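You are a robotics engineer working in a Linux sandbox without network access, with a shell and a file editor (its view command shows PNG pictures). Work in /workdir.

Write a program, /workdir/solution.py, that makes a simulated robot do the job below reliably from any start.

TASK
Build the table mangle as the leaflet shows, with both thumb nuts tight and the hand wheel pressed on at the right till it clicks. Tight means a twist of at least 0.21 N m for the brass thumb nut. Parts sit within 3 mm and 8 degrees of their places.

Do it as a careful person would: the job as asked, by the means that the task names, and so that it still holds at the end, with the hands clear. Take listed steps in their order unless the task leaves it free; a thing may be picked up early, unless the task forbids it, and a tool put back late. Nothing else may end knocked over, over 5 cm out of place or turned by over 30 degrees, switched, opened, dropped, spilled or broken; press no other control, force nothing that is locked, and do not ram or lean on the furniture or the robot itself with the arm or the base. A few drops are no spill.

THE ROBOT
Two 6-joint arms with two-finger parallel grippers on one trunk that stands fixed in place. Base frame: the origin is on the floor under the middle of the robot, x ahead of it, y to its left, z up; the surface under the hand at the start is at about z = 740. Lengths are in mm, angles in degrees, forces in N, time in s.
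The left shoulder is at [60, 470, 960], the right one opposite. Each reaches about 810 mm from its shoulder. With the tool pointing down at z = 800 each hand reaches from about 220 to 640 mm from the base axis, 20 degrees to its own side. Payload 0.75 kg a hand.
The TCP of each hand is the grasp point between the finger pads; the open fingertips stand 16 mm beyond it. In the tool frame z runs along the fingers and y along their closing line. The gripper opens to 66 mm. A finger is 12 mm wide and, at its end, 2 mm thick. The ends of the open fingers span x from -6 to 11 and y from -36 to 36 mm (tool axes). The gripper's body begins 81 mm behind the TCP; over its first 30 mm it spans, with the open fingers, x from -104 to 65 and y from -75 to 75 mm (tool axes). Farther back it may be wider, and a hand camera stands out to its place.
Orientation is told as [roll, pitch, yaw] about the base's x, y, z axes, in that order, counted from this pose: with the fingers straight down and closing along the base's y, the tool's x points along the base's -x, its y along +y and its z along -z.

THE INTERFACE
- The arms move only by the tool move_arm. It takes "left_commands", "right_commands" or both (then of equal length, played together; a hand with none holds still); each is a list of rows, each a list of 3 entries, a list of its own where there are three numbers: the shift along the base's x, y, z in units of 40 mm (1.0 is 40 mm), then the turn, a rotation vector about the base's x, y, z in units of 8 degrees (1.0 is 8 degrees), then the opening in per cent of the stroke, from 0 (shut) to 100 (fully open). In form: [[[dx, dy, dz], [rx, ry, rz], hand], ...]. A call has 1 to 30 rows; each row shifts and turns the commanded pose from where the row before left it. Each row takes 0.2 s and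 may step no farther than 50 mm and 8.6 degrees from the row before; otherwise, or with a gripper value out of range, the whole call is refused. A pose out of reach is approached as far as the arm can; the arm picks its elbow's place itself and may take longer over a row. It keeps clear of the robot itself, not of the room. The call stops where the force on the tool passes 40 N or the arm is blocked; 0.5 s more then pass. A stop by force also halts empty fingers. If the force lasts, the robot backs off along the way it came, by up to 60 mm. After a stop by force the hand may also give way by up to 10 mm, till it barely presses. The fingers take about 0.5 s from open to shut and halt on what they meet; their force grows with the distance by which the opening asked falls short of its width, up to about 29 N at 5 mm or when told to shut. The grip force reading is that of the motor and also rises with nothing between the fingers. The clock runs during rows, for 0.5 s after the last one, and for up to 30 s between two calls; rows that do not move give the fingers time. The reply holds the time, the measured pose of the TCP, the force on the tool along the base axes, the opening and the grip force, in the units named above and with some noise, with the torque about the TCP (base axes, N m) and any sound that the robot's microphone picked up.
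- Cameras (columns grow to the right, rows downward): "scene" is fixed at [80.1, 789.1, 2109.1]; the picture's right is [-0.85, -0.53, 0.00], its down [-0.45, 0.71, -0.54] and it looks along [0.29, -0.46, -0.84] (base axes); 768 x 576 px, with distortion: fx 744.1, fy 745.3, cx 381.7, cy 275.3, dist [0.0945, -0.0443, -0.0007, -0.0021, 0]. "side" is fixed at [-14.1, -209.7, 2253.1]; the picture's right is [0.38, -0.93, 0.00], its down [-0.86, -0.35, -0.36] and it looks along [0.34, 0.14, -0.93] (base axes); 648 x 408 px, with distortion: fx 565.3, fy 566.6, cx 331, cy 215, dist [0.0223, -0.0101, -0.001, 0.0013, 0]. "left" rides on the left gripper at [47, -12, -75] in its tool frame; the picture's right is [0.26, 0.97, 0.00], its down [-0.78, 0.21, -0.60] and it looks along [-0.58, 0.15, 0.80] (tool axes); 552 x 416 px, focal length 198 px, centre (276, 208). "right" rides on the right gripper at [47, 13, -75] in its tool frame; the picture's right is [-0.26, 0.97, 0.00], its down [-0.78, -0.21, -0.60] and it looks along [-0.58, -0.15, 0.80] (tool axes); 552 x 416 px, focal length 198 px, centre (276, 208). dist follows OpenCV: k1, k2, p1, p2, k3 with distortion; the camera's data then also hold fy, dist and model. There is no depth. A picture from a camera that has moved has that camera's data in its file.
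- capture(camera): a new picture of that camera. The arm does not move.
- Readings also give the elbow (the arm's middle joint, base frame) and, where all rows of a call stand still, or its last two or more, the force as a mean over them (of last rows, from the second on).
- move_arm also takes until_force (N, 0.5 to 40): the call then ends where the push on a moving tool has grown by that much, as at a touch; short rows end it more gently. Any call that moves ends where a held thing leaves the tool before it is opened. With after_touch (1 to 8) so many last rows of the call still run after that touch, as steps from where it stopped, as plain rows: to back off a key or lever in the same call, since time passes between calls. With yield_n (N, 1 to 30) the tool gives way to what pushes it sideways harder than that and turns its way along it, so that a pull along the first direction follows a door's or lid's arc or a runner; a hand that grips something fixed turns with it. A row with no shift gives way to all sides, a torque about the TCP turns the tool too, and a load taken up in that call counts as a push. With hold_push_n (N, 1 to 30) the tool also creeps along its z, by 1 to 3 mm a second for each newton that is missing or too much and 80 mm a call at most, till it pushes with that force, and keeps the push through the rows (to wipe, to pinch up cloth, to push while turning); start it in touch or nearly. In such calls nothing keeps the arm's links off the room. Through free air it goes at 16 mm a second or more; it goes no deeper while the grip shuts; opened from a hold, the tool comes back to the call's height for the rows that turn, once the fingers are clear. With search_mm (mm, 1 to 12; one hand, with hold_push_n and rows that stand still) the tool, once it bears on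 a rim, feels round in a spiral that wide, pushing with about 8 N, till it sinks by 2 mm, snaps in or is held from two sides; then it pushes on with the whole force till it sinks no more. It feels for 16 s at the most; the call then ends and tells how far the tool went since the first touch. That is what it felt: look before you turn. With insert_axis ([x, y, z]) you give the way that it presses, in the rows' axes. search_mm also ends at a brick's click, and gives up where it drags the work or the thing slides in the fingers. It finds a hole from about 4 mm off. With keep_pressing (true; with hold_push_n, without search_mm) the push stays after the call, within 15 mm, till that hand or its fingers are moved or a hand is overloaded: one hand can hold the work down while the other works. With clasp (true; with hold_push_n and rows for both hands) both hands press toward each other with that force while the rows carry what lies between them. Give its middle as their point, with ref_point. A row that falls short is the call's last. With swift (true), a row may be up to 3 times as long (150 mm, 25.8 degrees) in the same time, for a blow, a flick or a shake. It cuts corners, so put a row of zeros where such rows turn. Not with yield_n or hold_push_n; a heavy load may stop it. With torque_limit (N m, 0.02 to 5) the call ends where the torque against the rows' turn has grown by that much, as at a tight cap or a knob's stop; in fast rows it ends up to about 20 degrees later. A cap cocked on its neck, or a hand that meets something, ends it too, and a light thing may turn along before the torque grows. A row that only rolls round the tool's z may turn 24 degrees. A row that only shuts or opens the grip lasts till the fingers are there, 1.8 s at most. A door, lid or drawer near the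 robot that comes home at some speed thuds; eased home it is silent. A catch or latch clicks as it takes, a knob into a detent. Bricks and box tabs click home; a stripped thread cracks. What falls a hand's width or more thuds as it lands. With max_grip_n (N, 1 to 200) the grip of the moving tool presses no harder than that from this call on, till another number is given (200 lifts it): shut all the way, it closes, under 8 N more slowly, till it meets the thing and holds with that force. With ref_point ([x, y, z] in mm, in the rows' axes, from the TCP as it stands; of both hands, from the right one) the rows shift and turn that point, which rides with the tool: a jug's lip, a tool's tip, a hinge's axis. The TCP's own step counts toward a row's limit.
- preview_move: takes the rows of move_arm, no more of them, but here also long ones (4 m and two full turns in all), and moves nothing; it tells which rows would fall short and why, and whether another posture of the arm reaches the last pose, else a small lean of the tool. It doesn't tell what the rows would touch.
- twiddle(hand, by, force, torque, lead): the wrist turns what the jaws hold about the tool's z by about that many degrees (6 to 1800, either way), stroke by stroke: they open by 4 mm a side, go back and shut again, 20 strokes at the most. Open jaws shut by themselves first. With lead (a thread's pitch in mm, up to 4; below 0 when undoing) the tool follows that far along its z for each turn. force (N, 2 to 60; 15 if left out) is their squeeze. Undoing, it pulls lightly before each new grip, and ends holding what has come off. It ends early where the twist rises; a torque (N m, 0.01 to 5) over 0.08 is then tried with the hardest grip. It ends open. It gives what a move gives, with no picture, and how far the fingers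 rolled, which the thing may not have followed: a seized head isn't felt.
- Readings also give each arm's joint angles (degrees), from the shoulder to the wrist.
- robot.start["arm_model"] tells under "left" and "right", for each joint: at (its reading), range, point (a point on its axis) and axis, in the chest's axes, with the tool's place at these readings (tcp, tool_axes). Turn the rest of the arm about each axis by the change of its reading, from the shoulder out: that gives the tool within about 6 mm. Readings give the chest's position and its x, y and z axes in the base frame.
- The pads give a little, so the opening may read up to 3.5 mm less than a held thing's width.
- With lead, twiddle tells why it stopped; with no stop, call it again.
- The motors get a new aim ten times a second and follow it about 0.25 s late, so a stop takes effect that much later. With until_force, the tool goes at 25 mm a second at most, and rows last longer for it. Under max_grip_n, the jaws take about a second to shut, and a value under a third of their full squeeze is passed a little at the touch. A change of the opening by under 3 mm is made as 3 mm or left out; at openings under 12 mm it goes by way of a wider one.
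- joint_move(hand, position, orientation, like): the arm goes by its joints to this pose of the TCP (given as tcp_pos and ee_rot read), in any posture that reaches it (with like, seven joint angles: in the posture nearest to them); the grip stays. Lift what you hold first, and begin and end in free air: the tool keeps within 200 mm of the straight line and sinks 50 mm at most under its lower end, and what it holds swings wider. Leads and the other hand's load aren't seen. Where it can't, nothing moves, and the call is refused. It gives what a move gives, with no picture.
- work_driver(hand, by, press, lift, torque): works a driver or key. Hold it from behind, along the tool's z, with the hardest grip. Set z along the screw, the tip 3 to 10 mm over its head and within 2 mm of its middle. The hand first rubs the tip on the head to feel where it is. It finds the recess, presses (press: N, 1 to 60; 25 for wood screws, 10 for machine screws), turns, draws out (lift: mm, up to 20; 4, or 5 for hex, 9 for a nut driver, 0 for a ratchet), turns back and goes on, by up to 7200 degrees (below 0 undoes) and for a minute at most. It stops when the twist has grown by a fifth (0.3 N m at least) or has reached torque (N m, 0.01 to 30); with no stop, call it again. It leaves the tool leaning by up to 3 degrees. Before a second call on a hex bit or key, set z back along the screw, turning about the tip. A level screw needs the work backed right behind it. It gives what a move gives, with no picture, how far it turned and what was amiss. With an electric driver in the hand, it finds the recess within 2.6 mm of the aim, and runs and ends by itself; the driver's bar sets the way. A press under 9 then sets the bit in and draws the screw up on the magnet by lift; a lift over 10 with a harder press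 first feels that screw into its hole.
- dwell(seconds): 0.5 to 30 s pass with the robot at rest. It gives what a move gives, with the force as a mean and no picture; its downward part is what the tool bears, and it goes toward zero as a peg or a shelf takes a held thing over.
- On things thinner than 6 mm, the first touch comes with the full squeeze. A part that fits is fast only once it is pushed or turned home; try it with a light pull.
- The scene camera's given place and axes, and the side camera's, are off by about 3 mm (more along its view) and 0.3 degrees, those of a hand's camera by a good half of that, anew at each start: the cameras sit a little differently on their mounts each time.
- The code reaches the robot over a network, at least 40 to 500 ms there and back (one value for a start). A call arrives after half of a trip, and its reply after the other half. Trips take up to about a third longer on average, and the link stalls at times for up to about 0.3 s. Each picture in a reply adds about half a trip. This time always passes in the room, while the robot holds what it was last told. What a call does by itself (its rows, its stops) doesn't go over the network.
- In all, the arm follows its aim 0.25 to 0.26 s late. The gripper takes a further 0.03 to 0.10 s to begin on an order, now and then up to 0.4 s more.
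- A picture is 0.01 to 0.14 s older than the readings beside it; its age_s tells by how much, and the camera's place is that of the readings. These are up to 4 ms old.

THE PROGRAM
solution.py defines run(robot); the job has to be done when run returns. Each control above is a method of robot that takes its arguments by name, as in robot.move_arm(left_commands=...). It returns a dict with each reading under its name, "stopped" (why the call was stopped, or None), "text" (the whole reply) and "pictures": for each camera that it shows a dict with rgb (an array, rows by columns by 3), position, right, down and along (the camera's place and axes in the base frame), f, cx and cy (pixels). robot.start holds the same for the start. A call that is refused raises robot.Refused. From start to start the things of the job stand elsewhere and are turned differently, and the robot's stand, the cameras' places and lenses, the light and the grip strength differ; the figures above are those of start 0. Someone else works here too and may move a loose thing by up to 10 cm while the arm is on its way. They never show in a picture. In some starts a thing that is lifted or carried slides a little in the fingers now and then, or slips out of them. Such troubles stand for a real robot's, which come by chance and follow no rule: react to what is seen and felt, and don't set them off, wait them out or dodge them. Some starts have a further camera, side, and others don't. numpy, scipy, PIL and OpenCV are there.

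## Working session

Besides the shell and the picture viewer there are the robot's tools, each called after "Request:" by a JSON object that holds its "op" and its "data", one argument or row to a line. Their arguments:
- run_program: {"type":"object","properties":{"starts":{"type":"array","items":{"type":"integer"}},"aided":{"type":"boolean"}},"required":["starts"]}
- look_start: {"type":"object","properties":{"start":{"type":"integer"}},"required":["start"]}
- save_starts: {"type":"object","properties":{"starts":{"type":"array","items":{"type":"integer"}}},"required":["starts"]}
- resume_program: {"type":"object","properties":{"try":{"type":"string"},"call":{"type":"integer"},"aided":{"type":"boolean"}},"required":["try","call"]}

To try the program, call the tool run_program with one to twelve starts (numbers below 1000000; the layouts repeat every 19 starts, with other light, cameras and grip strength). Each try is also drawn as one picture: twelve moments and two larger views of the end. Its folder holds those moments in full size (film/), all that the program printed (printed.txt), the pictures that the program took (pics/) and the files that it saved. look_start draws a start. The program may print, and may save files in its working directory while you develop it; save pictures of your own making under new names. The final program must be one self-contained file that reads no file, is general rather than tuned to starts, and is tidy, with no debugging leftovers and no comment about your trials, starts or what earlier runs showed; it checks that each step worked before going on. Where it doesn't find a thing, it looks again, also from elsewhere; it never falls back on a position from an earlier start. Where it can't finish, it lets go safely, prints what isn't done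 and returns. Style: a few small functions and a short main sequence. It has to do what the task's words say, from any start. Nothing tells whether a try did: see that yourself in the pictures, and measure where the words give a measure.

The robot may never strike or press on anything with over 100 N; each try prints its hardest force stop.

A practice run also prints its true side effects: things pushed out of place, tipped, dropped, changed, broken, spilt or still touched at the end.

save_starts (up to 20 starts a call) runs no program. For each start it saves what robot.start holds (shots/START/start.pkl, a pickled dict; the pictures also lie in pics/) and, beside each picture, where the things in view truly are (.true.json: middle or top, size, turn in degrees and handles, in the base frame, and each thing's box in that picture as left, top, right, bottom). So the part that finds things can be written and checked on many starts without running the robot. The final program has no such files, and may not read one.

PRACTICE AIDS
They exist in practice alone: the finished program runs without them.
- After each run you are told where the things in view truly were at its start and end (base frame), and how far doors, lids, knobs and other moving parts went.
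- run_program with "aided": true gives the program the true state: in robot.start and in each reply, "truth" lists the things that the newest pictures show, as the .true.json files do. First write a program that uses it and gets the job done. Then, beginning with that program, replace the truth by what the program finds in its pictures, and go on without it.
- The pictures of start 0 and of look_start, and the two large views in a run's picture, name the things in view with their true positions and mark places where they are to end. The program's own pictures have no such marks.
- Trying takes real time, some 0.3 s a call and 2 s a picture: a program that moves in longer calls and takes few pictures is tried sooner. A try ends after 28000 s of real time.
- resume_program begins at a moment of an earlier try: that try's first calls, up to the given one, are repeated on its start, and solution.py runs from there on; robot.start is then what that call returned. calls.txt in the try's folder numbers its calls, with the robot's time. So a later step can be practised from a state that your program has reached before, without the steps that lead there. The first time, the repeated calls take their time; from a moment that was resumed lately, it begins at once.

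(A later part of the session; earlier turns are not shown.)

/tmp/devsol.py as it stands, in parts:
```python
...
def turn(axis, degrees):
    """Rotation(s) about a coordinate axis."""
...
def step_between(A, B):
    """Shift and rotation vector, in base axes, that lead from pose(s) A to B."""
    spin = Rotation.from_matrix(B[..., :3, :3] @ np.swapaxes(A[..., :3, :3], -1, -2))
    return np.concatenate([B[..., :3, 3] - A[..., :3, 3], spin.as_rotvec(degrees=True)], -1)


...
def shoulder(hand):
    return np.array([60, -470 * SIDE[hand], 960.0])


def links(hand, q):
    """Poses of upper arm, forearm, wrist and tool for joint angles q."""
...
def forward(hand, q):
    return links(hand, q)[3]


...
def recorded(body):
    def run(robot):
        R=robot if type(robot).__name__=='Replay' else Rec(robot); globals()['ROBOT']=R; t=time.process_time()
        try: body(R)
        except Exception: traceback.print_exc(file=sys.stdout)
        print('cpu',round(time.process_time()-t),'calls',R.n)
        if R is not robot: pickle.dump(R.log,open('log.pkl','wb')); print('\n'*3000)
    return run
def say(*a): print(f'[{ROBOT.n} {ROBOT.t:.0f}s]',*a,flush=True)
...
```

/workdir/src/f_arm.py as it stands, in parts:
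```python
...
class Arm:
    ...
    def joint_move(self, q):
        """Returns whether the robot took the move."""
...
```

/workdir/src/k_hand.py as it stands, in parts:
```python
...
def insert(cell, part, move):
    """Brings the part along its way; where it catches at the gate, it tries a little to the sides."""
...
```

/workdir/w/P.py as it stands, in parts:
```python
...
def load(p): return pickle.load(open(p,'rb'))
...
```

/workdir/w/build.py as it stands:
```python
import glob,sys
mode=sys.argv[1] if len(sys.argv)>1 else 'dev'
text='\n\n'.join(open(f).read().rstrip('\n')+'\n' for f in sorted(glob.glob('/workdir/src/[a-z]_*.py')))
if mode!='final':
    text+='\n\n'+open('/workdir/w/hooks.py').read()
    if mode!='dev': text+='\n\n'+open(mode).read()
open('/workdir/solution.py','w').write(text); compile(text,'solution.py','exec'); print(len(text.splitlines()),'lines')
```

View /workdir/runs/026_start20/sheet_4.jpg

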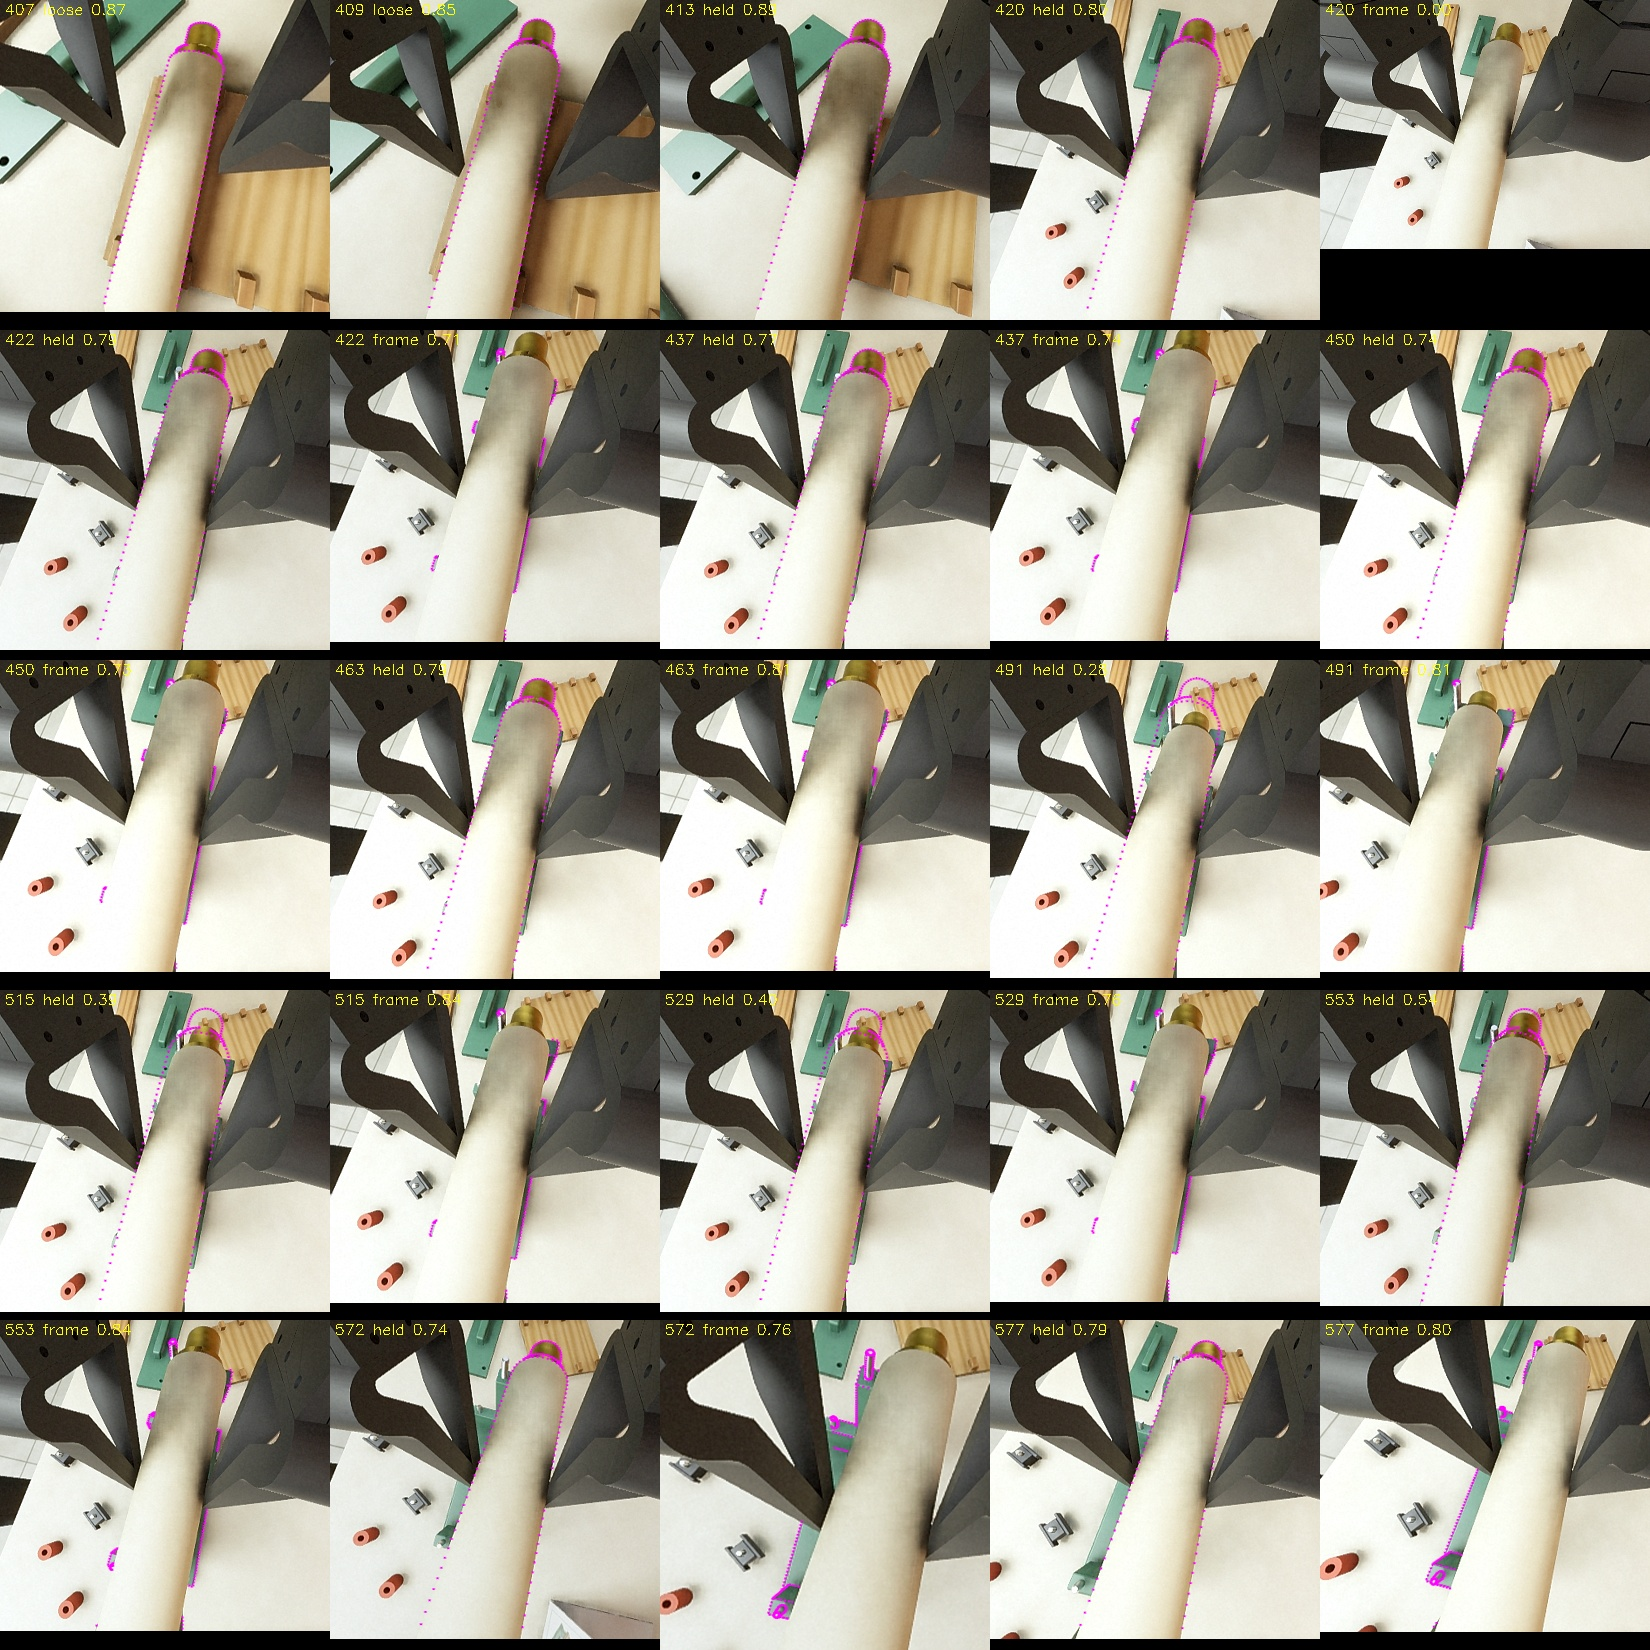

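```bash
cd /workdir; grep -v '^$' runs/019_start20/printed.txt | cut -c1-210 | head -70; grep -n "def job" -A32 runs/019_start20/solution.py | cut -c1-220
```

```text
[4 6s] (0, 0, -20) xyz [ -1.5   2.9 -23. ] lag [ 0.02 -0.28 -0.15 -0.41 -0.17  0.51] F [-0.  0.  1.] tau [-0.11 -0.27 -0.04  0.01  0.17  0.04]
[5 7s] (0, 0, -24) xyz [ -1.7   3.9 -27.1] lag [ 0.05 -0.25 -0.26 -0.51 -0.21  0.4 ] F [-0.  0.  1.] tau [-0.13 -0.31 -0.01 -0.    0.18  0.01]
[6 9s] (0, 0, -27) xyz [ -2.    4.2 -30.4] lag [ 0.04 -0.26 -0.33 -0.48 -0.17  0.51] F [-1.  1.  1.] tau [-0.15 -0.13  0.33  0.1   0.28  0.02]
[7 10s] (0, 0, -29) xyz [ -1.8   4.1 -32. ] lag [ 0.04 -0.19 -0.38 -0.33 -0.16  0.45] F [-2.  2.  3.] tau [-0.1  -0.98  0.29  0.11  0.56  0.04]
[8 12s] (0, 0, -31) xyz [ -1.7   4.  -32.1] lag [-0.01  0.04 -0.4  -0.47 -0.37  0.69] F [-4.  5.  9.] tau [-0.17 -2.75  0.63  0.12  1.27 -0.02]
[9 14s] (0, 0, -33) xyz [ -1.7   4.  -32.1] lag [-0.07  0.29 -0.48 -0.43 -0.57  0.83] F [-6.  7. 14.] tau [-0.13 -4.32  0.87  0.11  1.99 -0.06]
[10 15s] (0, 0, -35) xyz [ -1.7   4.  -32.2] lag [-0.13  0.55 -0.56 -0.48 -0.77  0.96] F [-8.  8. 19.] tau [-0.01 -5.87  0.78  0.07  2.49 -0.09]
[11 17s] (0, 0, -35) xyz [ -1.7   4.  -32.2] lag [-0.13  0.55 -0.56 -0.48 -0.77  0.96] F [-8.  9. 19.] tau [-0.1  -5.76  0.93  0.12  2.55 -0.06]
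[12 18s] (2, 0, -35) xyz [ -1.7   3.9 -32.2] lag [-0.41  0.63 -0.77 -0.48 -0.92  0.69] F [-11.  11.  21.] tau [ 0.37 -6.18  1.64  0.35  2.86 -0.08]
[13 20s] (4, 0, -35) xyz [ -1.6   3.8 -32.3] lag [-0.66  0.69 -0.97 -0.48 -1.    0.82] F [-14.  12.  23.] tau [ 0.69 -6.38  2.46  0.58  3.18 -0.14]
[14 22s] (0, 0, -35) xyz [ -1.7   3.9 -32.2] lag [-0.16  0.51 -0.51 -0.47 -0.87  1.26] F [-9. 10. 20.] tau [ 0.02 -5.83  1.36  0.22  2.7  -0.09]
[15 23s] (-2, 0, -35) xyz [ -1.7   3.9 -32.2] lag [ 0.07  0.39 -0.26 -0.46 -0.87  1.23] F [-8.  9. 18.] tau [-0.09 -5.16  1.36  0.19  2.53 -0.12]
[16 25s] (-4, 0, -35) xyz [ -1.7   3.9 -32.2] lag [ 0.3   0.29 -0.04 -0.44 -0.82  1.3 ] F [-6.  9. 16.] tau [-0.57 -4.77  1.18  0.08  2.44 -0.11]
[17 26s] (0, 0, -35) xyz [ -1.7   3.9 -32.2] lag [-0.21  0.49 -0.5  -0.46 -0.97  0.76] F [-8.  9. 18.] tau [-0.07 -5.42  1.    0.11  2.48 -0.07]
[18 28s] (0, 2, -35) xyz [ -1.7   3.9 -32.2] lag [-0.35  0.29 -0.07 -0.71 -1.14  1.08] F [-9.  8. 16.] tau [ 0.39 -4.75  1.21  0.23  2.25 -0.1 ]
[19 30s] (0, 4, -35) xyz [ -1.6   3.9 -32.2] lag [-0.49  0.11  0.26 -0.66 -1.22  0.99] F [-9.  7. 20.] tau [ 0.77 -6.51  0.19 -0.03  2.36 -0.08]
[20 31s] (0, 0, -35) xyz [ -1.7   3.9 -32.2] lag [-0.24  0.49 -0.64  0.03 -0.88  0.46] F [-8.  9. 22.] tau [-0.11 -6.8   0.63 -0.04  2.82 -0.1 ]
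[21 33s] (0, -2, -35) xyz [ -1.7   3.8 -32.2] lag [-0.1   0.64 -0.87 -0.23 -0.89  0.75] F [-10.  11.  21.] tau [-0.17 -5.9   1.84  0.29  3.01 -0.12]
[22 34s] (0, -4, -35) xyz [ -1.7   3.8 -32.3] lag [ 0.01  0.71 -1.05 -0.31 -1.01  0.74] F [-11.  13.  22.] tau [-0.31 -6.09  2.26  0.38  3.31 -0.13]
[23 36s] (0, 0, -35) xyz [ -1.6   3.8 -32.3] lag [-0.27  0.34 -0.22 -0.77 -1.34  1.16] F [-12.  10.  21.] tau [ 0.66 -6.12  1.62  0.42  2.88 -0.06]
[24 38s] (0, 0, -33) xyz [ -1.7   3.8 -32.2] lag [-0.28  0.04 -0.16 -0.53 -1.25  0.83] F [-9.  8. 18.] tau [ 0.59 -5.39  1.08  0.2   2.42 -0.1 ]
[25 39s] (0, 0, -30) xyz [ -1.7   3.8 -32.2] lag [-0.24 -0.4  -0.07 -0.25 -1.01  0.52] F [-7.  6. 15.] tau [ 0.29 -4.36  0.76  0.1   2.   -0.08]
[26 41s] (0, 0, -27) xyz [ -1.8   3.8 -32.1] lag [-0.17 -0.78  0.02 -0.17 -0.74  0.31] F [-4.  3.  9.] tau [ 0.22 -3.01 -0.02 -0.09  1.13 -0.05]
[27 42s] (0, 0, -24) xyz [ -1.8   3.8 -32.1] lag [-0.11 -1.17  0.08  0.01 -0.4   0.1 ] F [-1.  0.  4.] tau [ 0.22 -1.62 -0.59 -0.2   0.36 -0.02]
[28 44s] (0, 0, -20) xyz [ -2.3   4.2 -32. ] lag [-0.04 -1.67  0.16  0.   -0.08  0.01] F [ 2. -3. -1.] tau [ 0.24 -0.12 -1.01 -0.29 -0.41 -0.01]
[29 46s] (0, 0, -16) xyz [ -3.4   4.7 -30. ] lag [-0.05 -1.83  0.05 -0.1   0.14  0.13] F [ 1. -2. -2.] tau [ 0.39  0.5  -0.47 -0.1  -0.49 -0.02]
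[30 47s] (0, 0, -12) xyz [ -3.4   4.4 -25.8] lag [-0.04 -1.81  0.11 -0.29  0.15  0.14] F [ 1. -2. -2.] tau [ 0.35  0.53 -0.44 -0.09 -0.53 -0.03]
[31 49s] (0, 0, -8) xyz [ -3.5   4.3 -22.3] lag [-0.05 -1.86  0.07 -0.2   0.21 -0.05] F [ 1. -2. -2.] tau [ 0.26  0.47 -0.54 -0.07 -0.52  0.01]
[32 50s] (0, 0, 0) xyz [ -2.9   3.4 -14. ] lag [-0.04 -1.89  0.21 -0.19  0.2   0.16] F [ 1. -2. -2.] tau [ 0.19  0.49 -0.41 -0.1  -0.48 -0.01]
[41 65s] [  5. -30. 110.  20.  40.   0.] band [0.11 0.42 0.38 0.04 0.24 0.15] mid [-0.02 -0.45 -0.52  0.18 -0.32 -0.18] dz [ 0.   -6.44 -8.15  0.75 -2.86  0.  ] sd [0.13 0.14 0.18 0.25 0.15 0.27]
[49 77s] [ 5.  0. 80. 20. 60.  0.] band [0.11 0.69 0.35 0.06 0.21 0.13] mid [-0.05 -0.94 -0.46  0.12 -0.21  0.02] dz [ 0.   -8.41 -7.37  1.02 -2.14  0.  ] sd [0.07 0.12 0.19 0.1  0.23 0.05]
[57 91s] [  5.  20.  60. -60.  50.  70.] band [ 0.11  0.91  0.21  0.12  0.3  -0.01] mid [ 0.06 -1.23 -0.39 -0.35 -0.11  0.06] dz [  0.   -10.37  -7.59  -2.28  -1.57   0.  ] sd [0.1  0.16 0.19 0.28 0.22 0.45]
[65 103s] [  5.  35.  55. -70.  45.  70.] band [ 0.09  0.88  0.35  0.24  0.17 -0.1 ] mid [ 0.04 -1.34 -0.4  -0.4  -0.02  0.23] dz [  0.   -11.56  -7.7   -2.32  -0.84   0.  ] sd [0.08 0.22 0.41 0.11 0.24 0.18]
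[73 116s] [  5.  45.  35. -20.  20.  70.] band [ 0.03  0.95  0.32  0.34  0.11 -0.3 ] mid [ 0.   -1.34 -0.76 -0.06 -0.11 -0.13] dz [  0.   -13.02  -8.58  -0.4   -3.24   0.  ] sd [0.02 0.15 0.38 0.21 0.25 0.29]
[81 132s] [  5.  45.  35. 160.  60.  70.] band [0.1  0.82 0.56 0.2  0.21 0.1 ] mid [-0.05 -1.31 -0.52  0.03  0.04  0.23] dz [  0.   -10.82  -6.38   1.02   1.09   0.  ] sd [0.08 0.1  0.2  0.17 0.1  0.16]
[89 147s] [  5.  30.  40.   0. 100.  70.] band [0.05 0.76 0.15 0.16 0.17 0.13] mid [-0.01 -1.2  -0.21 -0.01 -0.08  0.03] dz [ 0.   -9.05 -5.53  0.   -0.6   0.  ] sd [0.11 0.08 0.2  0.16 0.12 0.17]
Traceback (most recent call last):
  File "solution.py", line 1494, in run
    try: body(R)
         ~~~~^^^
  File "solution.py", line 1559, in job
    q=np.array(q,float); jm(q-s); L=[]
                         ~~^^^^^
  File "solution.py", line 1542, in jm
    a.read(robot.joint_move(hand='left',position=T[:3,3].tolist(),orientation=Rotation.from_matrix(R).as_euler('xyz',degrees=True).tolist(),like=np.insert(q,2,0).tolist()))
           ~~~~~~~~~~~~~~~~^^^^^^^^^^^^^^^^^^^^^^^^^^^^^^^^^^^^^^^^^^^^^^^^^^^^^^^^^^^^^^^^^^^^^^^^^^^^^^^^^^^^^^^^^^^^^^^^^^^^^^^^^^^^^^^^^^^^^^^^^^^^^^^^^^^^^^^^^^^^^^^^
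  File "solution.py", line 1487, in call
    r=getattr(s._r,name)(**kw); s.n+=1; s.t=r.get('t',s.t); s.log.append((name,kw,s.pack(r)))
Refused: it found no way there; nothing moved
cpu 0 calls 89
1538:def job(robot):
1539-    c=Cell(robot); a=c.arms['left']; np.set_printoptions(precision=2); D=[]; E=[]
1540-    def jm(q):
1541-        q=np.array(q,float); T=forward('left',q); R=T[:3,:3]@inv(turn(Y,180)[:3,:3])
1542-        a.read(robot.joint_move(hand='left',position=T[:3,3].tolist(),orientation=Rotation.from_matrix(R).as_euler('xyz',degrees=True).tolist(),like=np.insert(q,2,0).tolist()))
1543-    def rows(q0,q1,n):
1544-        P=forward('left',np.linspace(q0,q1,n+1)); a.send(list(step_between(P[:-1],P[1:]))+[np.zeros(6)]*2)
1545-    a.set_fingers(0)
1546-    for az,tilt in ((10,40),):
1547-        T0=shift(372,135,790)@turn(Z,az)@turn(Y,180-tilt)
1548-        jm(inverse('left',shift(z=150)@T0,1)); jm(inverse('left',T0,1)); aim=T0
1549-        for d in [(0,0,-20),(0,0,-24),(0,0,-27),(0,0,-29),(0,0,-31),(0,0,-33),(0,0,-35),(0,0,-35),(2,0,-35),(4,0,-35),(0,0,-35),(-2,0,-35),(-4,0,-35),(0,0,-35),(0,2,-35),(0,4,-35),(0,0,-35),(0,-2,-35),(0,-4,-35),(0,
1550-            new=shift(*d)@T0; s=step_between(aim,new); aim=new
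1551-            try: a.send([s/2,s/2,0*s,0*s,0*s])
1552-            except Trouble as e: say(e); break
1553-            r=a.reply; qa=inverse('left',aim,1); F=np.array(r.get('left_mean force',r['left_ft_force'])); M=np.array(r['left_wrist_torque'])
1554-            J=jacobian('left',a.q); tau=J[:3].T@F*.0573+J[3:].T@M
1555-            D.append((qa,a.q,F,M,tau)); say(d,'xyz',np.array(r['left_tcp_pos'])-T0[:3,3],'lag',qa-a.q,'F',F.round(),'tau',tau)
1556-        jm(inverse('left',shift(z=150)@T0,1))
1557-    s=np.array([1.5,3,2.5,2,2,2])
1558-    for q in ([5,-30,110,20,40,0],[5,0,80,20,60,0],[5,20,60,-60,50,70],[5,35,55,-70,45,70],[5,45,35,-20,20,70],[5,45,35,160,60,70],[5,30,40,0,100,70],[5,30,85,0,-30,70]):
1559-        q=np.array(q,float); jm(q-s); L=[]
1560-        for u,v in ((-1,0),(0,1),(1,0),(0,-1),(-1,0),(0,1),(1,0)):
1561-            rows(q+u*s,q+v*s,3); L.append(q+v*s-a.q)
1562-        L=np.array(L); up=L[[0,1,4,5]].mean(0); dn=L[[2,3,6]].mean(0); E.append((q,L))
1563-        say(q,'band',(up-dn)/2,'mid',(up+dn)/2,'dz',jacobian('left',q)[2],'sd',L[[0,1,4,5]].std(0))
1564-    pickle.dump((D,E),open('D.pkl','wb'))
1565-run=recorded(job)
```

```bash
cd /workdir; cat > /tmp/a.py <<'E'
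import pickle,numpy as np
np.set_printoptions(precision=1,suppress=True,linewidth=200)
L=[x for x in pickle.load(open('/workdir/runs/026_start20/log.pkl','rb')) if 'refused' not in x[2]]
for i in list(range(295,304))+list(range(410,421))+list(range(564,570))+list(range(649,655))+list(range(729,736)):
    name,kw,r=L[i-280]
    if name=='capture': continue
    print(i,name,len(kw.get('left_commands',[])),np.delete(r['left_joint angles'],2),np.array(r['left_ft_force']),np.array(r['left_wrist_torque']).round(2).tolist(),r['left_grip_width'],r['stopped'])
E
python /tmp/a.py
```

```text
295 move_arm 2 [ -0.6  62.5  41.8   0.8  63.1 -68.2] [1.9 0.4 0.3] [-0.02, -0.04, 0.03] 39.5 None
296 move_arm 8 [ -0.7  60.5  40.    1.   67.4 -68.2] [ 1.3  0.5 -5.2] [-0.06, -0.08, -0.01] 39.5 None
298 move_arm 2 [ -0.7  59.9  39.1   1.   69.  -68.2] [ 0.8  0.5 -4.2] [-0.05, -0.07, 0.01] 39.5 None
299 move_arm 12 [ -0.7  54.4  39.5   1.2  69.2 -68.3] [ 7.9 -0.3 -3.4] [-0.02, 0.08, 0.0] 39.5 None
300 move_arm 30 [ 24.5  37.6  49.8  -7.4  65.5 -61.6] [ 6.5 -3.4 -2.6] [-0.03, 0.07, 0.04] 39.5 None
301 move_arm 6 [ 34.8  30.9  54.3 -11.   64.  -58.8] [ 4.6 -3.4 -2. ] [0.02, 0.04, 0.04] 39.5 None
302 joint_move 0 [ 34.8  35.7  54.5 -11.1  63.8 -58.2] [-2.4  2.4 -3.9] [0.01, 0.06, -0.03] 39.5 None
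303 move_arm 2 [ 34.4  36.8  56.3 -11.1  60.5 -58.1] [-0.3 -0.3 -1.8] [0.06, 0.04, 0.02] 39.5 None
410 move_arm 1 [-4.9 46.4 78.4 30.4 46.3 88.3] [-3.3  0.1  1.3] [-0.03, 0.08, -0.02] 54.3 None
411 move_arm 2 [-4.9 46.5 78.2 30.2 46.3 88.5] [-3.4 -0.4  2.1] [-0.12, -0.04, 0.02] 39.2 None
412 move_arm 4 [-4.9 43.3 78.1 29.2 49.7 90.6] [ 0.8 -0.8 -6.4] [0.01, -0.1, 0.05] 39.2 None
414 move_arm 1 [-4.9 42.2 78.  28.7 50.6 91.3] [ 1.5  0.6 -5.5] [0.02, -0.02, 0.06] 39.2 None
415 move_arm 10 [-5.  33.4 79.9 28.8 51.4 91.2] [ 3.4  0.3 -5. ] [0.05, -0.02, 0.0] 39.2 None
416 joint_move 0 [  9.7  36.8  56.3  25.7  69.3 100.3] [-4.9  0.9 -4.6] [0.01, -0.07, 0.01] 39.2 None
417 joint_move 0 [ 23.9  41.3  30.6  22.2  88.6 109.4] [-5.1  2.5 -5.7] [-0.01, -0.06, 0.04] 39.2 None
418 joint_move 0 [ 23.5  50.6  27.5  21.7  89.  110. ] [-5.1  1.7 -5.1] [0.04, -0.06, 0.03] 39.2 None
419 move_arm 2 [ 23.6  52.1  28.4  21.7  86.4 109.3] [-1.   1.3 -3.5] [0.07, 0.04, -0.03] 39.2 None
564 move_arm 1 [ 23.4  50.1  44.5  25.5  72.5 103.3] [-3.3  2.2  1.5] [-0.12, 0.09, 0.01] 39.5 None
565 move_arm 6 [ 23.4  50.4  39.1  24.7  78.4 105.7] [-3.7  1.  -4.7] [-0.01, -0.05, 0.04] 39.5 None
566 move_arm 5 [ 23.4  51.1  31.2  23.4  85.4 107.7] [-5.9  2.7 -5.3] [-0.04, -0.07, 0.03] 39.5 None
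567 move_arm 2 [ 23.7  53.5  23.3  22.9  90.7 110.3] [-4.2  1.7 -4.6] [-0.07, -0.07, 0.01] 39.5 None
568 move_arm 18 [ 24.3  53.3  34.5  21.5  81.7 107.3] [-3.2  0.5 -4.3] [0.01, -0.08, -0.02] 39.5 stopped in row 12 (left hand): the arm was blocked; the commanded pose is now the measured one
569 move_arm 6 [ 22.8  54.5  15.2  22.4  97.1 112. ] [-1.2  0.8 -2.8] [0.04, -0.03, 0.06] 39.5 None
649 move_arm 13 [ 27.9  48.5  43.6   8.3  74.4 111.1] [  8.9  -4.7 -10.6] [-0.2, -0.2, 0.08] 39.8 None
650 move_arm 4 [ 27.9  48.5  41.9   8.5  76.2 110.9] [ 5.4 -2.4 -6.5] [-0.01, -0.09, -0.02] 39.5 None
652 move_arm 3 [ 28.1  48.5  42.4   8.4  75.  111.1] [11.1 -6.  -6.6] [-0.05, -0.03, 0.02] 39.5 None
653 move_arm 3 [ 28.1  48.5  42.5   8.3  74.7 111.2] [12.4 -4.9 -4.2] [-0.16, -0.05, -0.05] 39.5 None
654 move_arm 3 [ 28.2  48.5  42.6   8.1  74.6 111.4] [-3.3  1.4 -3.1] [-0.05, -0.01, 0.02] 39.5 stopped in row 3 (left hand): the arm was blocked; the commanded pose is now the measured one
729 move_arm 1 [ 46.   42.8 107.5  24.4 -24.9 -19. ] [-1.8  0.7  1.5] [0.0, 0.06, 0.01] 38.6 None
730 move_arm 2 [ 46.   42.9 107.5  24.3 -25.4 -18.8] [-0.8  1.4  1.9] [0.03, 0.06, 0.02] 24.1 None
731 move_arm 4 [ 46.   38.1 108.3  28.3 -21.5 -23. ] [ 2.3 -2.1 -3.6] [0.02, 0.02, 0.0] 24.1 None
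733 joint_move 0 [ 46.   29.5 110.7  28.4 -21.5 -23.4] [ 1.9 -1.  -2.7] [0.01, -0.01, -0.03] 24.1 None
734 joint_move 0 [47.4 30.6 97.3  7.3 -8.7  1.9] [-3.1  2.2  0.9] [-0.04, -0.06, -0.01] 24.1 None
735 joint_move 0 [47.3 30.6 97.3  3.8  9.   5.8] [-1.   0.8 -0.1] [-0.04, -0.02, -0.01] 24.1 None
```

```bash
cd /workdir; cat > w/cur.py <<'E'
def job(robot):
    S={}
    def show(tag,r):
        S['q']=q=np.delete(r['left_joint angles'],2); reach=[norm(l[:2,3]-shoulder('left')[:2]) for l in links('left',q)[1:]]
        say(tag,f'G {np.dot([9.5,6.9,3.7],reach)/1000:.1f} r {reach[2]:.0f}',S['q'],np.array(r['left_ft_force']),'lag',S['aim']-S['q'],r['stopped']); return r
    def jrows(dq,n):
        qs=np.linspace(S['aim'],S['aim']+dq,n+1); P=forward('left',qs); st=step_between(P[:-1],P[1:]); S['aim']=qs[-1]
        r=robot.move_arm(left_commands=[[(s[:3]/40).tolist(),(s[3:]/8).tolist(),0] for s in st]); show(f'jrows {dq} {n}',r)
        if r['stopped']: S['aim']=S['q']; return False
        return True
    def jm(q):
        S['aim']=q=np.array(q,float)
        tool=forward('left',q); angles = Rotation.from_matrix((tool @ turn(Y, 180))[:3, :3]).as_euler('xyz', degrees=True)
        return show(f'jm',robot.joint_move(hand='left',position=tool[:3,3].tolist(),orientation=angles.tolist(),like=np.insert(q,2,0).tolist()))
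    for q in ([23.9,42,30,22,88,109],[23.9,43,30,22,88,109]): jm(q)
    for q5 in (0,-20,-20,-15):
        if q5: jrows([0,0,0,0,q5,0],12)
        for n in (16,8,5,3):
            ok=jrows([0,-1.5,0,0,0,0],2) and jrows([0,-5,0,0,0,0],n)
            jrows([0,43-S['aim'][1],0,0,0,0],8)
            if not ok: break
run=recorded(job)
E
python w/build.py w/cur.py
```

```text
1690 lines
```

Request:
{"op": "resume_program", "data": {
  "try": "026_start20",
  "call": 417
}}

```text
start 20: the program ran to its end; ended at 559 s after 44 calls; force stops 0; side effects: mangle idler is still touched; picture: runs/027_start20/film.png
truly, at the start (base frame, mm): drip pan middle [412.0, -161.0, 752.0], turned -107.0 degrees; wooden bearing middle [413.0, 309.0, 753.0], turned -79.0 degrees; pressure block middle [469.0, 88.0, 754.0], turned -125.0 degrees; rubber buffer middle [412.0, 21.0, 752.0], turned -70.0 degrees; wooden bearing middle [423.0, 239.0, 753.0], turned -70.0 degrees; pressure block middle [463.0, 170.0, 754.0], turned -108.0 degrees; rubber buffer middle [471.0, -40.0, 752.0], turned -72.0 degrees; grey roller middle [694.0, 465.0, 768.0], turned -152.0 degrees; cream roller middle [612.0, 438.0, 768.0], turned 28.0 degrees; top bar middle [491.0, 451.0, 753.0], turned -91.0 degrees; feed board middle [385.0, 477.0, 746.0], turned -81.0 degrees; brass thumb nut middle [562.0, -89.0, 748.0], turned -70.0 degrees; brass thumb nut middle [502.0, -142.0, 748.0], turned -125.0 degrees; hand wheel middle [596.0, -208.0, 757.0], turned -103.0 degrees
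truly, at the end (base frame, mm): drip pan middle [591.0, 147.0, 764.0], turned -90.0 degrees; wooden bearing middle [590.0, 245.0, 803.0], turned -90.0 degrees; pressure block middle [469.0, 88.0, 754.0], turned -125.0 degrees; rubber buffer middle [412.0, 21.0, 752.0], turned -70.0 degrees; wooden bearing middle [590.0, 55.0, 803.0], turned -90.0 degrees; pressure block middle [377.0, 171.0, 755.0], turned -112.0 degrees; rubber buffer middle [471.0, -40.0, 752.0], turned -72.0 degrees; grey roller middle [591.0, 135.0, 810.0], turned 0.0 degrees; cream roller middle [712.0, 128.0, 1159.0], turned -20.0 degrees; top bar middle [491.0, 451.0, 753.0], turned -91.0 degrees; feed board middle [385.0, 477.0, 746.0], turned -81.0 degrees; brass thumb nut middle [562.0, -89.0, 748.0], turned -70.0 degrees; brass thumb nut middle [502.0, -142.0, 748.0], turned -125.0 degrees; hand wheel middle [596.0, -208.0, 757.0], turned -103.0 degrees
```

```bash
cd /workdir; grep -v '^$' runs/027_start20/printed.txt | grep -v "0, 0, 0, 0\] 2 G" | cut -c1-190| tail -50
```

```text
[1 475s] jm G 8.3 r 599 [ 23.8  43.1  30.5  21.7  88.4 109.1] [-4.6  1.3 -4.5] lag [ 0.1 -1.1 -0.5  0.3 -0.4 -0.1] None
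[2 476s] jm G 8.3 r 601 [ 23.8  43.6  31.2  21.7  87.7 109. ] [-3.4  2.  -4.3] lag [ 0.1 -0.6 -1.2  0.3  0.3  0. ] None
[4 481s] jrows [0, -5, 0, 0, 0, 0] 16 G 8.0 r 593 [ 23.8  39.6  30.4  21.7  88.4 108.9] [ 5.  -1.3 -2.9] lag [ 0.1 -3.1 -0.4  0.3 -0.4  0.1] None
[5 483s] jrows [0, np.float64(6.5), 0, 0, 0, 0] 8 G 8.3 r 601 [ 23.8  43.5  31.2  21.7  87.6 108.8] [-2.9  0.1 -4.9] lag [ 0.1 -0.5 -1.2  0.3  0.4  0.2] None
[7 486s] jrows [0, -5, 0, 0, 0, 0] 8 G 8.0 r 593 [ 23.9  39.2  30.7  21.5  88.  109.1] [ 5.3 -2.4 -2.5] lag [ 0.  -2.7 -0.7  0.5  0.  -0.1] None
[8 488s] jrows [0, np.float64(6.5), 0, 0, 0, 0] 8 G 8.3 r 600 [ 23.9  43.8  30.7  21.6  88.2 109. ] [-0.6  1.2 -3.6] lag [ 0.  -0.8 -0.7  0.4 -0.2  0. ] None
[10 491s] jrows [0, -5, 0, 0, 0, 0] 5 G 8.0 r 593 [ 23.9  39.5  30.5  21.7  88.3 108.9] [ 4.4 -2.5 -3.3] lag [ 0.  -3.  -0.5  0.3 -0.3  0.1] None
[11 493s] jrows [0, np.float64(6.5), 0, 0, 0, 0] 8 G 8.3 r 601 [ 23.9  43.6  31.   21.7  87.7 109. ] [ 1.8  0.1 -1.8] lag [ 0.  -0.6 -1.   0.3  0.3  0. ] None
[13 496s] jrows [0, -5, 0, 0, 0, 0] 3 G 8.0 r 593 [ 23.9  39.   30.7  21.5  87.9 109. ] [ 6.5 -3.  -1.5] lag [ 0.  -2.5 -0.7  0.5  0.1  0. ] None
[14 498s] jrows [0, np.float64(6.5), 0, 0, 0, 0] 8 G 8.3 r 601 [ 23.9  43.4  31.1  21.5  87.7 108.8] [ 0.4  0.  -2.2] lag [ 0.  -0.4 -1.1  0.5  0.3  0.2] None
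[15 501s] jrows [0, 0, 0, 0, -20, 0] 12 G 8.6 r 662 [ 23.9  44.3  30.5  21.6  68.4 108.9] [ 1.3 -1.1 -1.9] lag [ 0.  -1.3 -0.5  0.4 -0.4  0.1] None
[17 506s] jrows [0, -5, 0, 0, 0, 0] 16 G 8.2 r 651 [ 23.9  39.2  30.9  21.6  67.9 108.8] [ 7.3 -2.9 -1.5] lag [ 0.  -2.7 -0.9  0.4  0.1  0.2] None
[18 508s] jrows [0, np.float64(6.5), 0, 0, 0, 0] 8 G 8.5 r 661 [ 23.9  43.   32.6  21.7  66.9 108.6] [-4.6  2.5 -5.6] lag [ 0.   0.  -2.6  0.3  1.1  0.4] None
[20 511s] jrows [0, -5, 0, 0, 0, 0] 8 G 8.2 r 651 [ 23.9  39.3  31.2  21.8  67.8 108.7] [ 4.9 -3.1 -2.8] lag [ 0.  -2.8 -1.2  0.2  0.2  0.3] None
[21 514s] jrows [0, np.float64(6.5), 0, 0, 0, 0] 8 G 8.5 r 661 [ 23.9  43.5  31.4  21.6  67.6 108.7] [-2.2  0.2 -4. ] lag [ 0.  -0.5 -1.4  0.4  0.4  0.3] None
[23 516s] jrows [0, -5, 0, 0, 0, 0] 5 G 8.2 r 651 [ 23.9  39.1  31.4  21.8  67.6 108.7] [ 7.  -3.9 -1.8] lag [ 0.  -2.6 -1.4  0.2  0.4  0.3] None
[24 519s] jrows [0, np.float64(6.5), 0, 0, 0, 0] 8 G 8.5 r 661 [ 23.9  43.3  31.9  21.9  67.4 108.5] [-3.9  1.4 -5.1] lag [ 0.  -0.3 -1.9  0.1  0.6  0.5] None
[26 521s] jrows [0, -5, 0, 0, 0, 0] 3 G 8.2 r 651 [ 23.9  39.1  31.2  21.8  67.8 108.5] [ 5.5 -3.2 -0.9] lag [ 0.  -2.6 -1.2  0.2  0.2  0.5] None
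[27 523s] jrows [0, np.float64(6.5), 0, 0, 0, 0] 8 G 8.6 r 661 [ 23.9  43.6  31.8  21.6  67.6 108.5] [-5.   1.6 -4.6] lag [ 0.  -0.6 -1.8  0.4  0.4  0.5] None
[28 526s] jrows [0, 0, 0, 0, -20, 0] 12 G 8.8 r 708 [ 23.9  44.4  30.4  21.7  48.6 108.9] [-5.9  2.4 -5.3] lag [ 0.  -1.4 -0.4  0.3 -0.6  0.1] None
[30 531s] jrows [0, -5, 0, 0, 0, 0] 16 G 8.8 r 709 [ 23.9  44.7  30.8  21.   48.5 109.3] [-5.2  2.3 -6.1] lag [ 0.  -8.2 -0.8  1.  -0.5 -0.3] stopped in row 16 (left hand): the arm was block
[31 533s] jrows [0, np.float64(-1.7000000000000028), 0, 0, 0, 0] 8 G 8.8 r 710 [ 23.9  44.7  30.5  20.9  48.3 109.6] [ 3.  -1.  -4.1] lag [ 0.  -1.7  0.3  0.1  0.2 -0.3] None
[32 536s] jrows [0, 0, 0, 0, -15, 0] 12 G 8.9 r 731 [ 23.9  44.7  29.5  20.7  33.9 109.5] [ 0.3 -0.3 -3.3] lag [ 0.  -1.7  1.3  0.3 -0.4 -0.2] None
[34 541s] jrows [0, -5, 0, 0, 0, 0] 16 G 8.8 r 728 [ 23.9  44.8  26.4  19.9  35.2 110.8] [11.1 -3.9 -4.1] lag [ 0.  -8.3  4.4  1.1 -1.7 -1.5] None
[35 544s] jrows [0, np.float64(6.5), 0, 0, 0, 0] 8 G 8.9 r 732 [ 24.   44.8  29.5  20.9  33.6 109.6] [-2.4  2.1 -5.3] lag [-0.1 -1.8  1.3  0.1 -0.1 -0.3] None
[37 547s] jrows [0, -5, 0, 0, 0, 0] 8 G 8.8 r 729 [ 23.9  44.7  26.7  20.4  34.7 110.2] [16.7 -7.9 -1.9] lag [ 0.  -8.2  4.1  0.6 -1.2 -0.9] None
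[38 549s] jrows [0, np.float64(6.5), 0, 0, 0, 0] 8 G 8.9 r 732 [ 24.   44.6  30.6  21.6  32.8 108.7] [ 4.3 -1.9 -2. ] lag [-0.1 -1.6  0.2 -0.6  0.7  0.6] None
[40 552s] jrows [0, -5, 0, 0, 0, 0] 5 G 8.8 r 727 [ 23.9  44.7  25.8  19.5  35.4 110.9] [10.3 -3.9 -4.3] lag [ 0.  -8.2  5.   1.5 -1.9 -1.6] None
[41 554s] jrows [0, np.float64(6.5), 0, 0, 0, 0] 8 G 8.9 r 731 [ 24.   44.7  29.   20.8  33.7 109.8] [-2.4  1.8 -4. ] lag [-0.1 -1.7  1.8  0.2 -0.2 -0.5] None
[43 556s] jrows [0, -5, 0, 0, 0, 0] 3 G 8.8 r 728 [ 24.   44.7  26.6  20.6  34.9 110.1] [12.3 -4.8 -3.7] lag [-0.1 -8.2  4.2  0.4 -1.4 -0.8] None
[44 559s] jrows [0, np.float64(6.5), 0, 0, 0, 0] 8 G 8.9 r 732 [ 24.   44.6  30.2  21.3  33.1 109. ] [ 4.4 -1.7 -2.1] lag [-0.1 -1.6  0.6 -0.3  0.4  0.3] None
cpu 0 calls 44
```

```bash
cd /workdir
cat w/pl.py; python - <<'E'
import pickle,numpy as np
L=pickle.load(open('/workdir/w/layouts.pkl','rb'))
print(type(L), list(L)[:3] if isinstance(L,dict) else len(L))
k=list(L)[0] if isinstance(L,dict) else 0
print(L[k])
E
```

```text
exec(open('/workdir/w/P.py').read())
L=load('/workdir/w/layouts.pkl'); t=time.time(); PARTS=make_parts(); print('make',time.time()-t,[(p.name,len(p.grips)) for p in PARTS[:10]])
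def setup(s):
    st=load(f'/workdir/shots/{s}/start.pkl'); c=Cell(types.SimpleNamespace(start=st))
    c.frame.pose=c.table.pose=shift(*{5:(640,100),15:(640,100),1:(590,150)}.get(s,(590,100)),740)
    for a in c.arms.values(): a.q=PARKED.copy()
    c.parts=PARTS
    for p in PARTS: p.pose=None; p.seated=False
    for t in L[s]:
        b=true_body(t); p=[p for p in PARTS if p.shape is b.shape and p.pose is None][0]; p.pose=b.pose
        if b.shape is CREAM_ROLLER: c.rest.pose=b.pose@shift(42.2,0,-28)
    c.unseen=[Body(LEAFLET_ZONE,c.frame.pose)]; return c
def steps(c):
    F=c.frame.pose; I=np.eye(4)
    S=[('drip pan',pan_ways(),shift(z=10))]+[('bearing',slide_ways(s,49,(0,25,50)),shift(0,95*s,49)) for s in(-1,1)]+[('grey roller',roller_ways(68,84),shift(z=68)),('cream roller',roller_ways(108,182),shift(z=108))]
    S+=[('pressure block',slide_ways(s,120,(0,20)),shift(0,95*s,120)) for s in(-1,1)]+[('buffer',buffer_ways(shift(0,95*s,120)),shift(0,95*s,139)) for s in(-1,1)]
    S+=[('top bar',bar_ways(),shift(z=166))]+[('thumb nut',nut_ways(s),shift(-19.5*s,95*s,174)) for s in(-1,1)]+[('feed board',board_ways(),shift(-52,0,66)),('hand wheel',wheel_ways(shift(z=68)),shift(0,-116,68)@turn(X,90))]
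    return [(n,[(k,F@np.array(w)) for k,w in ways],F@seat) for n,ways,seat in S]
def desc(o,seat=None):
    T=o.way[-1]@o.grip; q=o.arm.joints(o.way@o.grip,o.bend)
    return f"{o.kind}:{o.arm.hand[0]} c{o.cost:.1f} w{o.width:.0f} t{np.degrees(np.arccos(-T[2,2])):.0f} az{np.degrees(np.arctan2(T[1,2],T[0,2])):.0f}{'v^'[int(T[2,0]>0)]} L{leeway(q).min():.0f}"+(f' s{o.way[-1][2,3]-seat[2,3]:.0f}' if o.kind=='put' and seat is not None else '')+(' >'+desc(o.taker) if o.taker else '')
if __name__=='__main__':
  only=os.environ.get('ONLY')
  for s in map(int,sys.argv[1:]):
    c=setup(s); print('== layout',s)
    for name,ways,seat in steps(c):
        t=time.time(); ps=[p for p in c.parts if p.name==name and not p.seated]; p=min(ps,key=lambda p:p.pose[1,3])
        if not only or name.split()[-1] in only.split(','):
            try: txt=' | '.join(desc(m,seat) for m in route(c,p,ways))
            except Trouble as e: txt='--------'
            print(f'{name:15s}{time.time()-t:4.1f}s',txt,flush=True)
        p.pose=seat; p.seated=True
<class 'dict'> [0, 1, 2]
[{'name': 'drip pan', 'centre': [410.0, -278.0, 752.0], 'size': [168.0, 58.0, 24.0], 'yaw': -63.0, 'tilt': 0, 'foot_top_z': [740.0, 764.0], 'box': [14, 92, 122, 146]}, {'name': 'wooden bearing', 'centre': [466.0, 154.0, 753.0], 'size': [25.0, 36.0, 27.0], 'yaw': -93.0, 'tilt': 0, 'foot_top_z': [740.0, 767.0], 'box': [275, 177, 290, 196]}, {'name': 'pressure block', 'centre': [441.0, 81.0, 754.0], 'size': [25.0, 36.0, 29.0], 'yaw': -85.0, 'tilt': 0, 'foot_top_z': [740.0, 769.0], 'box': [249, 163, 261, 180]}, {'name': 'rubber buffer', 'centre': [371.0, -65.0, 752.0], 'size': [22.0, 22.0, 24.0], 'yaw': -70.0, 'tilt': 0, 'foot_top_z': [740.0, 764.0], 'box': [181, 118, 196, 133]}, {'name': 'wooden bearing', 'centre': [387.0, 205.0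, 753.0], 'size': [25.0, 36.0, 27.0], 'yaw': -94.0, 'tilt': 0, 'foot_top_z': [740.0, 767.0], 'box': [304, 150, 323, 172]}, {'name': 'pressure block', 'centre': [516.0, -77.0, 754.0], 'size': [25.0, 36.0, 29.0], 'yaw': -74.0, 'tilt': 0, 'foot_top_z': [740.0, 769.0]}, {'name': 'rubber buffer', 'centre': [448.0, 4.0, 752.0], 'size': [22.0, 22.0, 24.0], 'yaw': -72.0, 'tilt': 0, 'foot_top_z': [740.0, 764.0], 'box': [215, 161, 227, 174]}, {'name': 'grey roller', 'centre': [734.0, 416.0, 768.0], 'size': [40.0, 40.0, 252.0], 'yaw': 153.0, 'tilt': 90, 'foot_top_z': [747.0, 788.0], 'box': [311, 253, 347, 282]}, {'name': 'cream roller', 'centre': [665.0, 467.0, 768.0], 'size': [40.0, 40.0, 206.0], 'yaw': -27.0, 'tilt': 90, 'foot_top_z': [747.0, 788.0]}, {'name': 'top bar', 'centre': [518.0, 349.0, 753.0], 'size': [224.0, 56.0, 26.0], 'yaw': -110.0, 'tilt': 0, 'foot_top_z': [740.0, 766.0], 'box': [307, 187, 366, 233]}, {'name': 'feed board', 'centre': [396.0, 445.0, 746.0], 'size': [220.0, 42.0, 12.0], 'yaw': -82.0, 'tilt': 0, 'foot_top_z': [740.0, 752.0], 'box': [355, 171, 444, 193]}, {'name': 'brass thumb nut', 'centre': [638.0, -91.0, 748.0], 'size': [28.0, 28.0, 17.0], 'yaw': -86.0, 'tilt': 0, 'foot_top_z': [740.0, 757.0]}, {'name': 'brass thumb nut', 'centre': [575.0, -332.0, 748.0], 'size': [28.0, 28.0, 17.0], 'yaw': -111.0, 'tilt': 0, 'foot_top_z': [740.0, 757.0]}, {'name': 'hand wheel', 'centre': [596.0, -219.0, 757.0], 'size': [92.0, 92.0, 34.0], 'yaw': -101.0, 'tilt': 0, 'foot_top_z': [740.0, 774.0]}]
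```

```bash
cd /workdir; python - <<'E'
import pickle,numpy as np
L=pickle.load(open('/workdir/w/layouts.pkl','rb'))
for s in L:
    o=f'{s:2d} '
    for n in ('grey roller','cream roller','top bar','hand wheel'):
        t=[t for t in L[s] if t['name']==n]
        if not t: o+=f' {n} ?'; continue
        t=t[0]; x,y=t['centre'][:2]; sy=470 if y>0 else -470
        az=np.degrees(np.arctan2(y-sy,x-60))
        o+=f" | {n[:5]} ({x:.0f},{y:.0f}) r{np.hypot(x-60,y-sy):.0f} yaw{t['yaw']:.0f} az{az:.0f}"
    print(o)
E
grep -h "^\[.*\] frame" runs/0*/printed.txt | grep "array" | cut -c1-420
```

```text
 0  | grey  (734,416) r676 yaw153 az-5 | cream (665,467) r605 yaw-27 az-0 | top b (518,349) r474 yaw-110 az-15 | hand  (596,-219) r592 yaw-101 az25
 1  | grey  (694,465) r634 yaw-152 az-0 | cream (612,438) r553 yaw28 az-3 | top b (491,451) r431 yaw-91 az-3 | hand  (596,-208) r597 yaw-103 az26
 2  | grey  (688,433) r629 yaw163 az-3 | cream (612,472) r552 yaw-17 az0 | top b (505,404) r450 yaw-85 az-8 | hand  (631,-172) r644 yaw-84 az28
 3  | grey  (672,431) r613 yaw-166 az-4 | cream (586,424) r528 yaw14 az-5 | top b (470,459) r410 yaw-90 az-2 | hand  (595,-234) r585 yaw-81 az24
 4  | grey  (727,426) r668 yaw174 az-4 | cream (644,449) r584 yaw-6 az-2 | top b (476,366) r429 yaw-86 az-14 | hand  (631,-303) r595 yaw-63 az16
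 5  | grey  (706,375) r653 yaw-172 az-8 | cream (620,378) r568 yaw8 az-9 | top b (526,425) r468 yaw-85 az-6 | hand  (665,-178) r672 yaw-66 az26
 6  | grey  (775,299) r735 yaw-152 az-13 | cream (694,271) r664 yaw28 az-17 | top b (524,339) r482 yaw-117 az-16 | hand  (598,-295) r566 yaw-108 az18
 7  | grey  (782,300) r742 yaw159 az-13 | cream (708,343) r660 yaw-21 az-11 | top b (540,311) r506 yaw-122 az-18 | hand  (633,-205) r631 yaw-66 az25
 8  | grey  (672,455) r612 yaw-163 az-1 | cream (587,444) r528 yaw17 az-3 | top b (481,458) r421 yaw-94 az-2 | hand  (620,-290) r588 yaw-113 az18
 9  | grey  (680,407) r623 yaw-161 az-6 | cream (595,393) r541 yaw19 az-8 | top b (473,403) r418 yaw-93 az-9 | hand  (673,-282) r641 yaw-102 az17
10  | grey  (649,373) r597 yaw177 az-9 | cream (565,391) r511 yaw-3 az-9 | top b (472,424) r415 yaw-95 az-6 | hand  (610,-235) r598 yaw-126 az23
11  | grey  (698,359) r648 yaw159 az-10 | cream (624,402) r568 yaw-21 az-7 | top b (478,461) r418 yaw-81 az-1 | hand  (637,-211) r632 yaw-83 az24
12  | grey  (710,393) r655 yaw146 az-7 | cream (647,452) r587 yaw-34 az-2 | top b (496,404) r441 yaw-108 az-9 | hand  (657,-188) r660 yaw-86 az25
13  | grey  (679,392) r624 yaw-168 az-7 | cream (593,388) r539 yaw12 az-9 | top b (493,388) r441 yaw-91 az-11 | hand  (623,-152) r647 yaw-56 az29
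14  | grey  (759,393) r703 yaw170 az-6 | cream (678,422) r620 yaw-10 az-4 | top b (535,453) r475 yaw-74 az-2 | hand  (618,-285) r588 yaw-85 az18
15  | grey  (740,360) r689 yaw150 az-9 | cream (673,414) r616 yaw-30 az-5 | top b (535,432) r477 yaw-94 az-5 | hand  (700,-268) r671 yaw-126 az18
16  | grey  (756,435) r697 yaw-163 az-3 | cream (671,424) r613 yaw17 az-4 | top b (469,373) r420 yaw-90 az-13 | hand  (604,-207) r604 yaw-113 az26
17  | grey  (676,410) r619 yaw-168 az-6 | cream (590,406) r534 yaw12 az-7 | top b (463,403) r409 yaw-92 az-9 | hand  (606,-259) r585 yaw-81 az21
18  | grey  (719,390) r664 yaw172 az-7 | cream (637,415) r580 yaw-8 az-5 | top b (509,468) r449 yaw-76 az-0 | hand  (610,-229) r600 yaw-87 az24
[56 153s] frame [590.4 146.6 739.9   0.    0.   -0.4] 17 [array([ 0.7, -0. ,  0.2, -1.4, -0.9,  5. , -1.2,  0. , -0.6, -0.1,  0. ,  0. , -0.2, -1.3, -0.1]), array([ 0.2,  0. ,  0.2, -1.7,  0.5, -0.6, -0.1, -0.1,  0.8, -0.3,  0.1,  0.1,  0.2,  1.3,  0.2])] [array([0.9, 8. , 2.6, 2. , 2.9, 1.4]), array([1.2, 8.3, 3.5, 1.4, 2.4, 1.5])]
[70 91s] frame [590.4 146.5 739.9   0.    0.   -0.3] 17 [array([ 0.8,  0.1,  0.1, -1.4, -0.9,  5.1, -1.2, -0.1, -0.8, -0.1,  0. ,  0. , -0.2, -1. , -0.1]), array([ 0.2,  0.1,  0.1, -1.7,  0.5, -0.6, -0. ,  0.2,  1. , -0.3,  0.1,  0.1,  0.2,  1. ,  0.4])] [array([0.9, 8.5, 2.5, 2.4, 3. , 0.8]), array([1. , 8.5, 3.6, 1.7, 2.7, 1.1])]
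```

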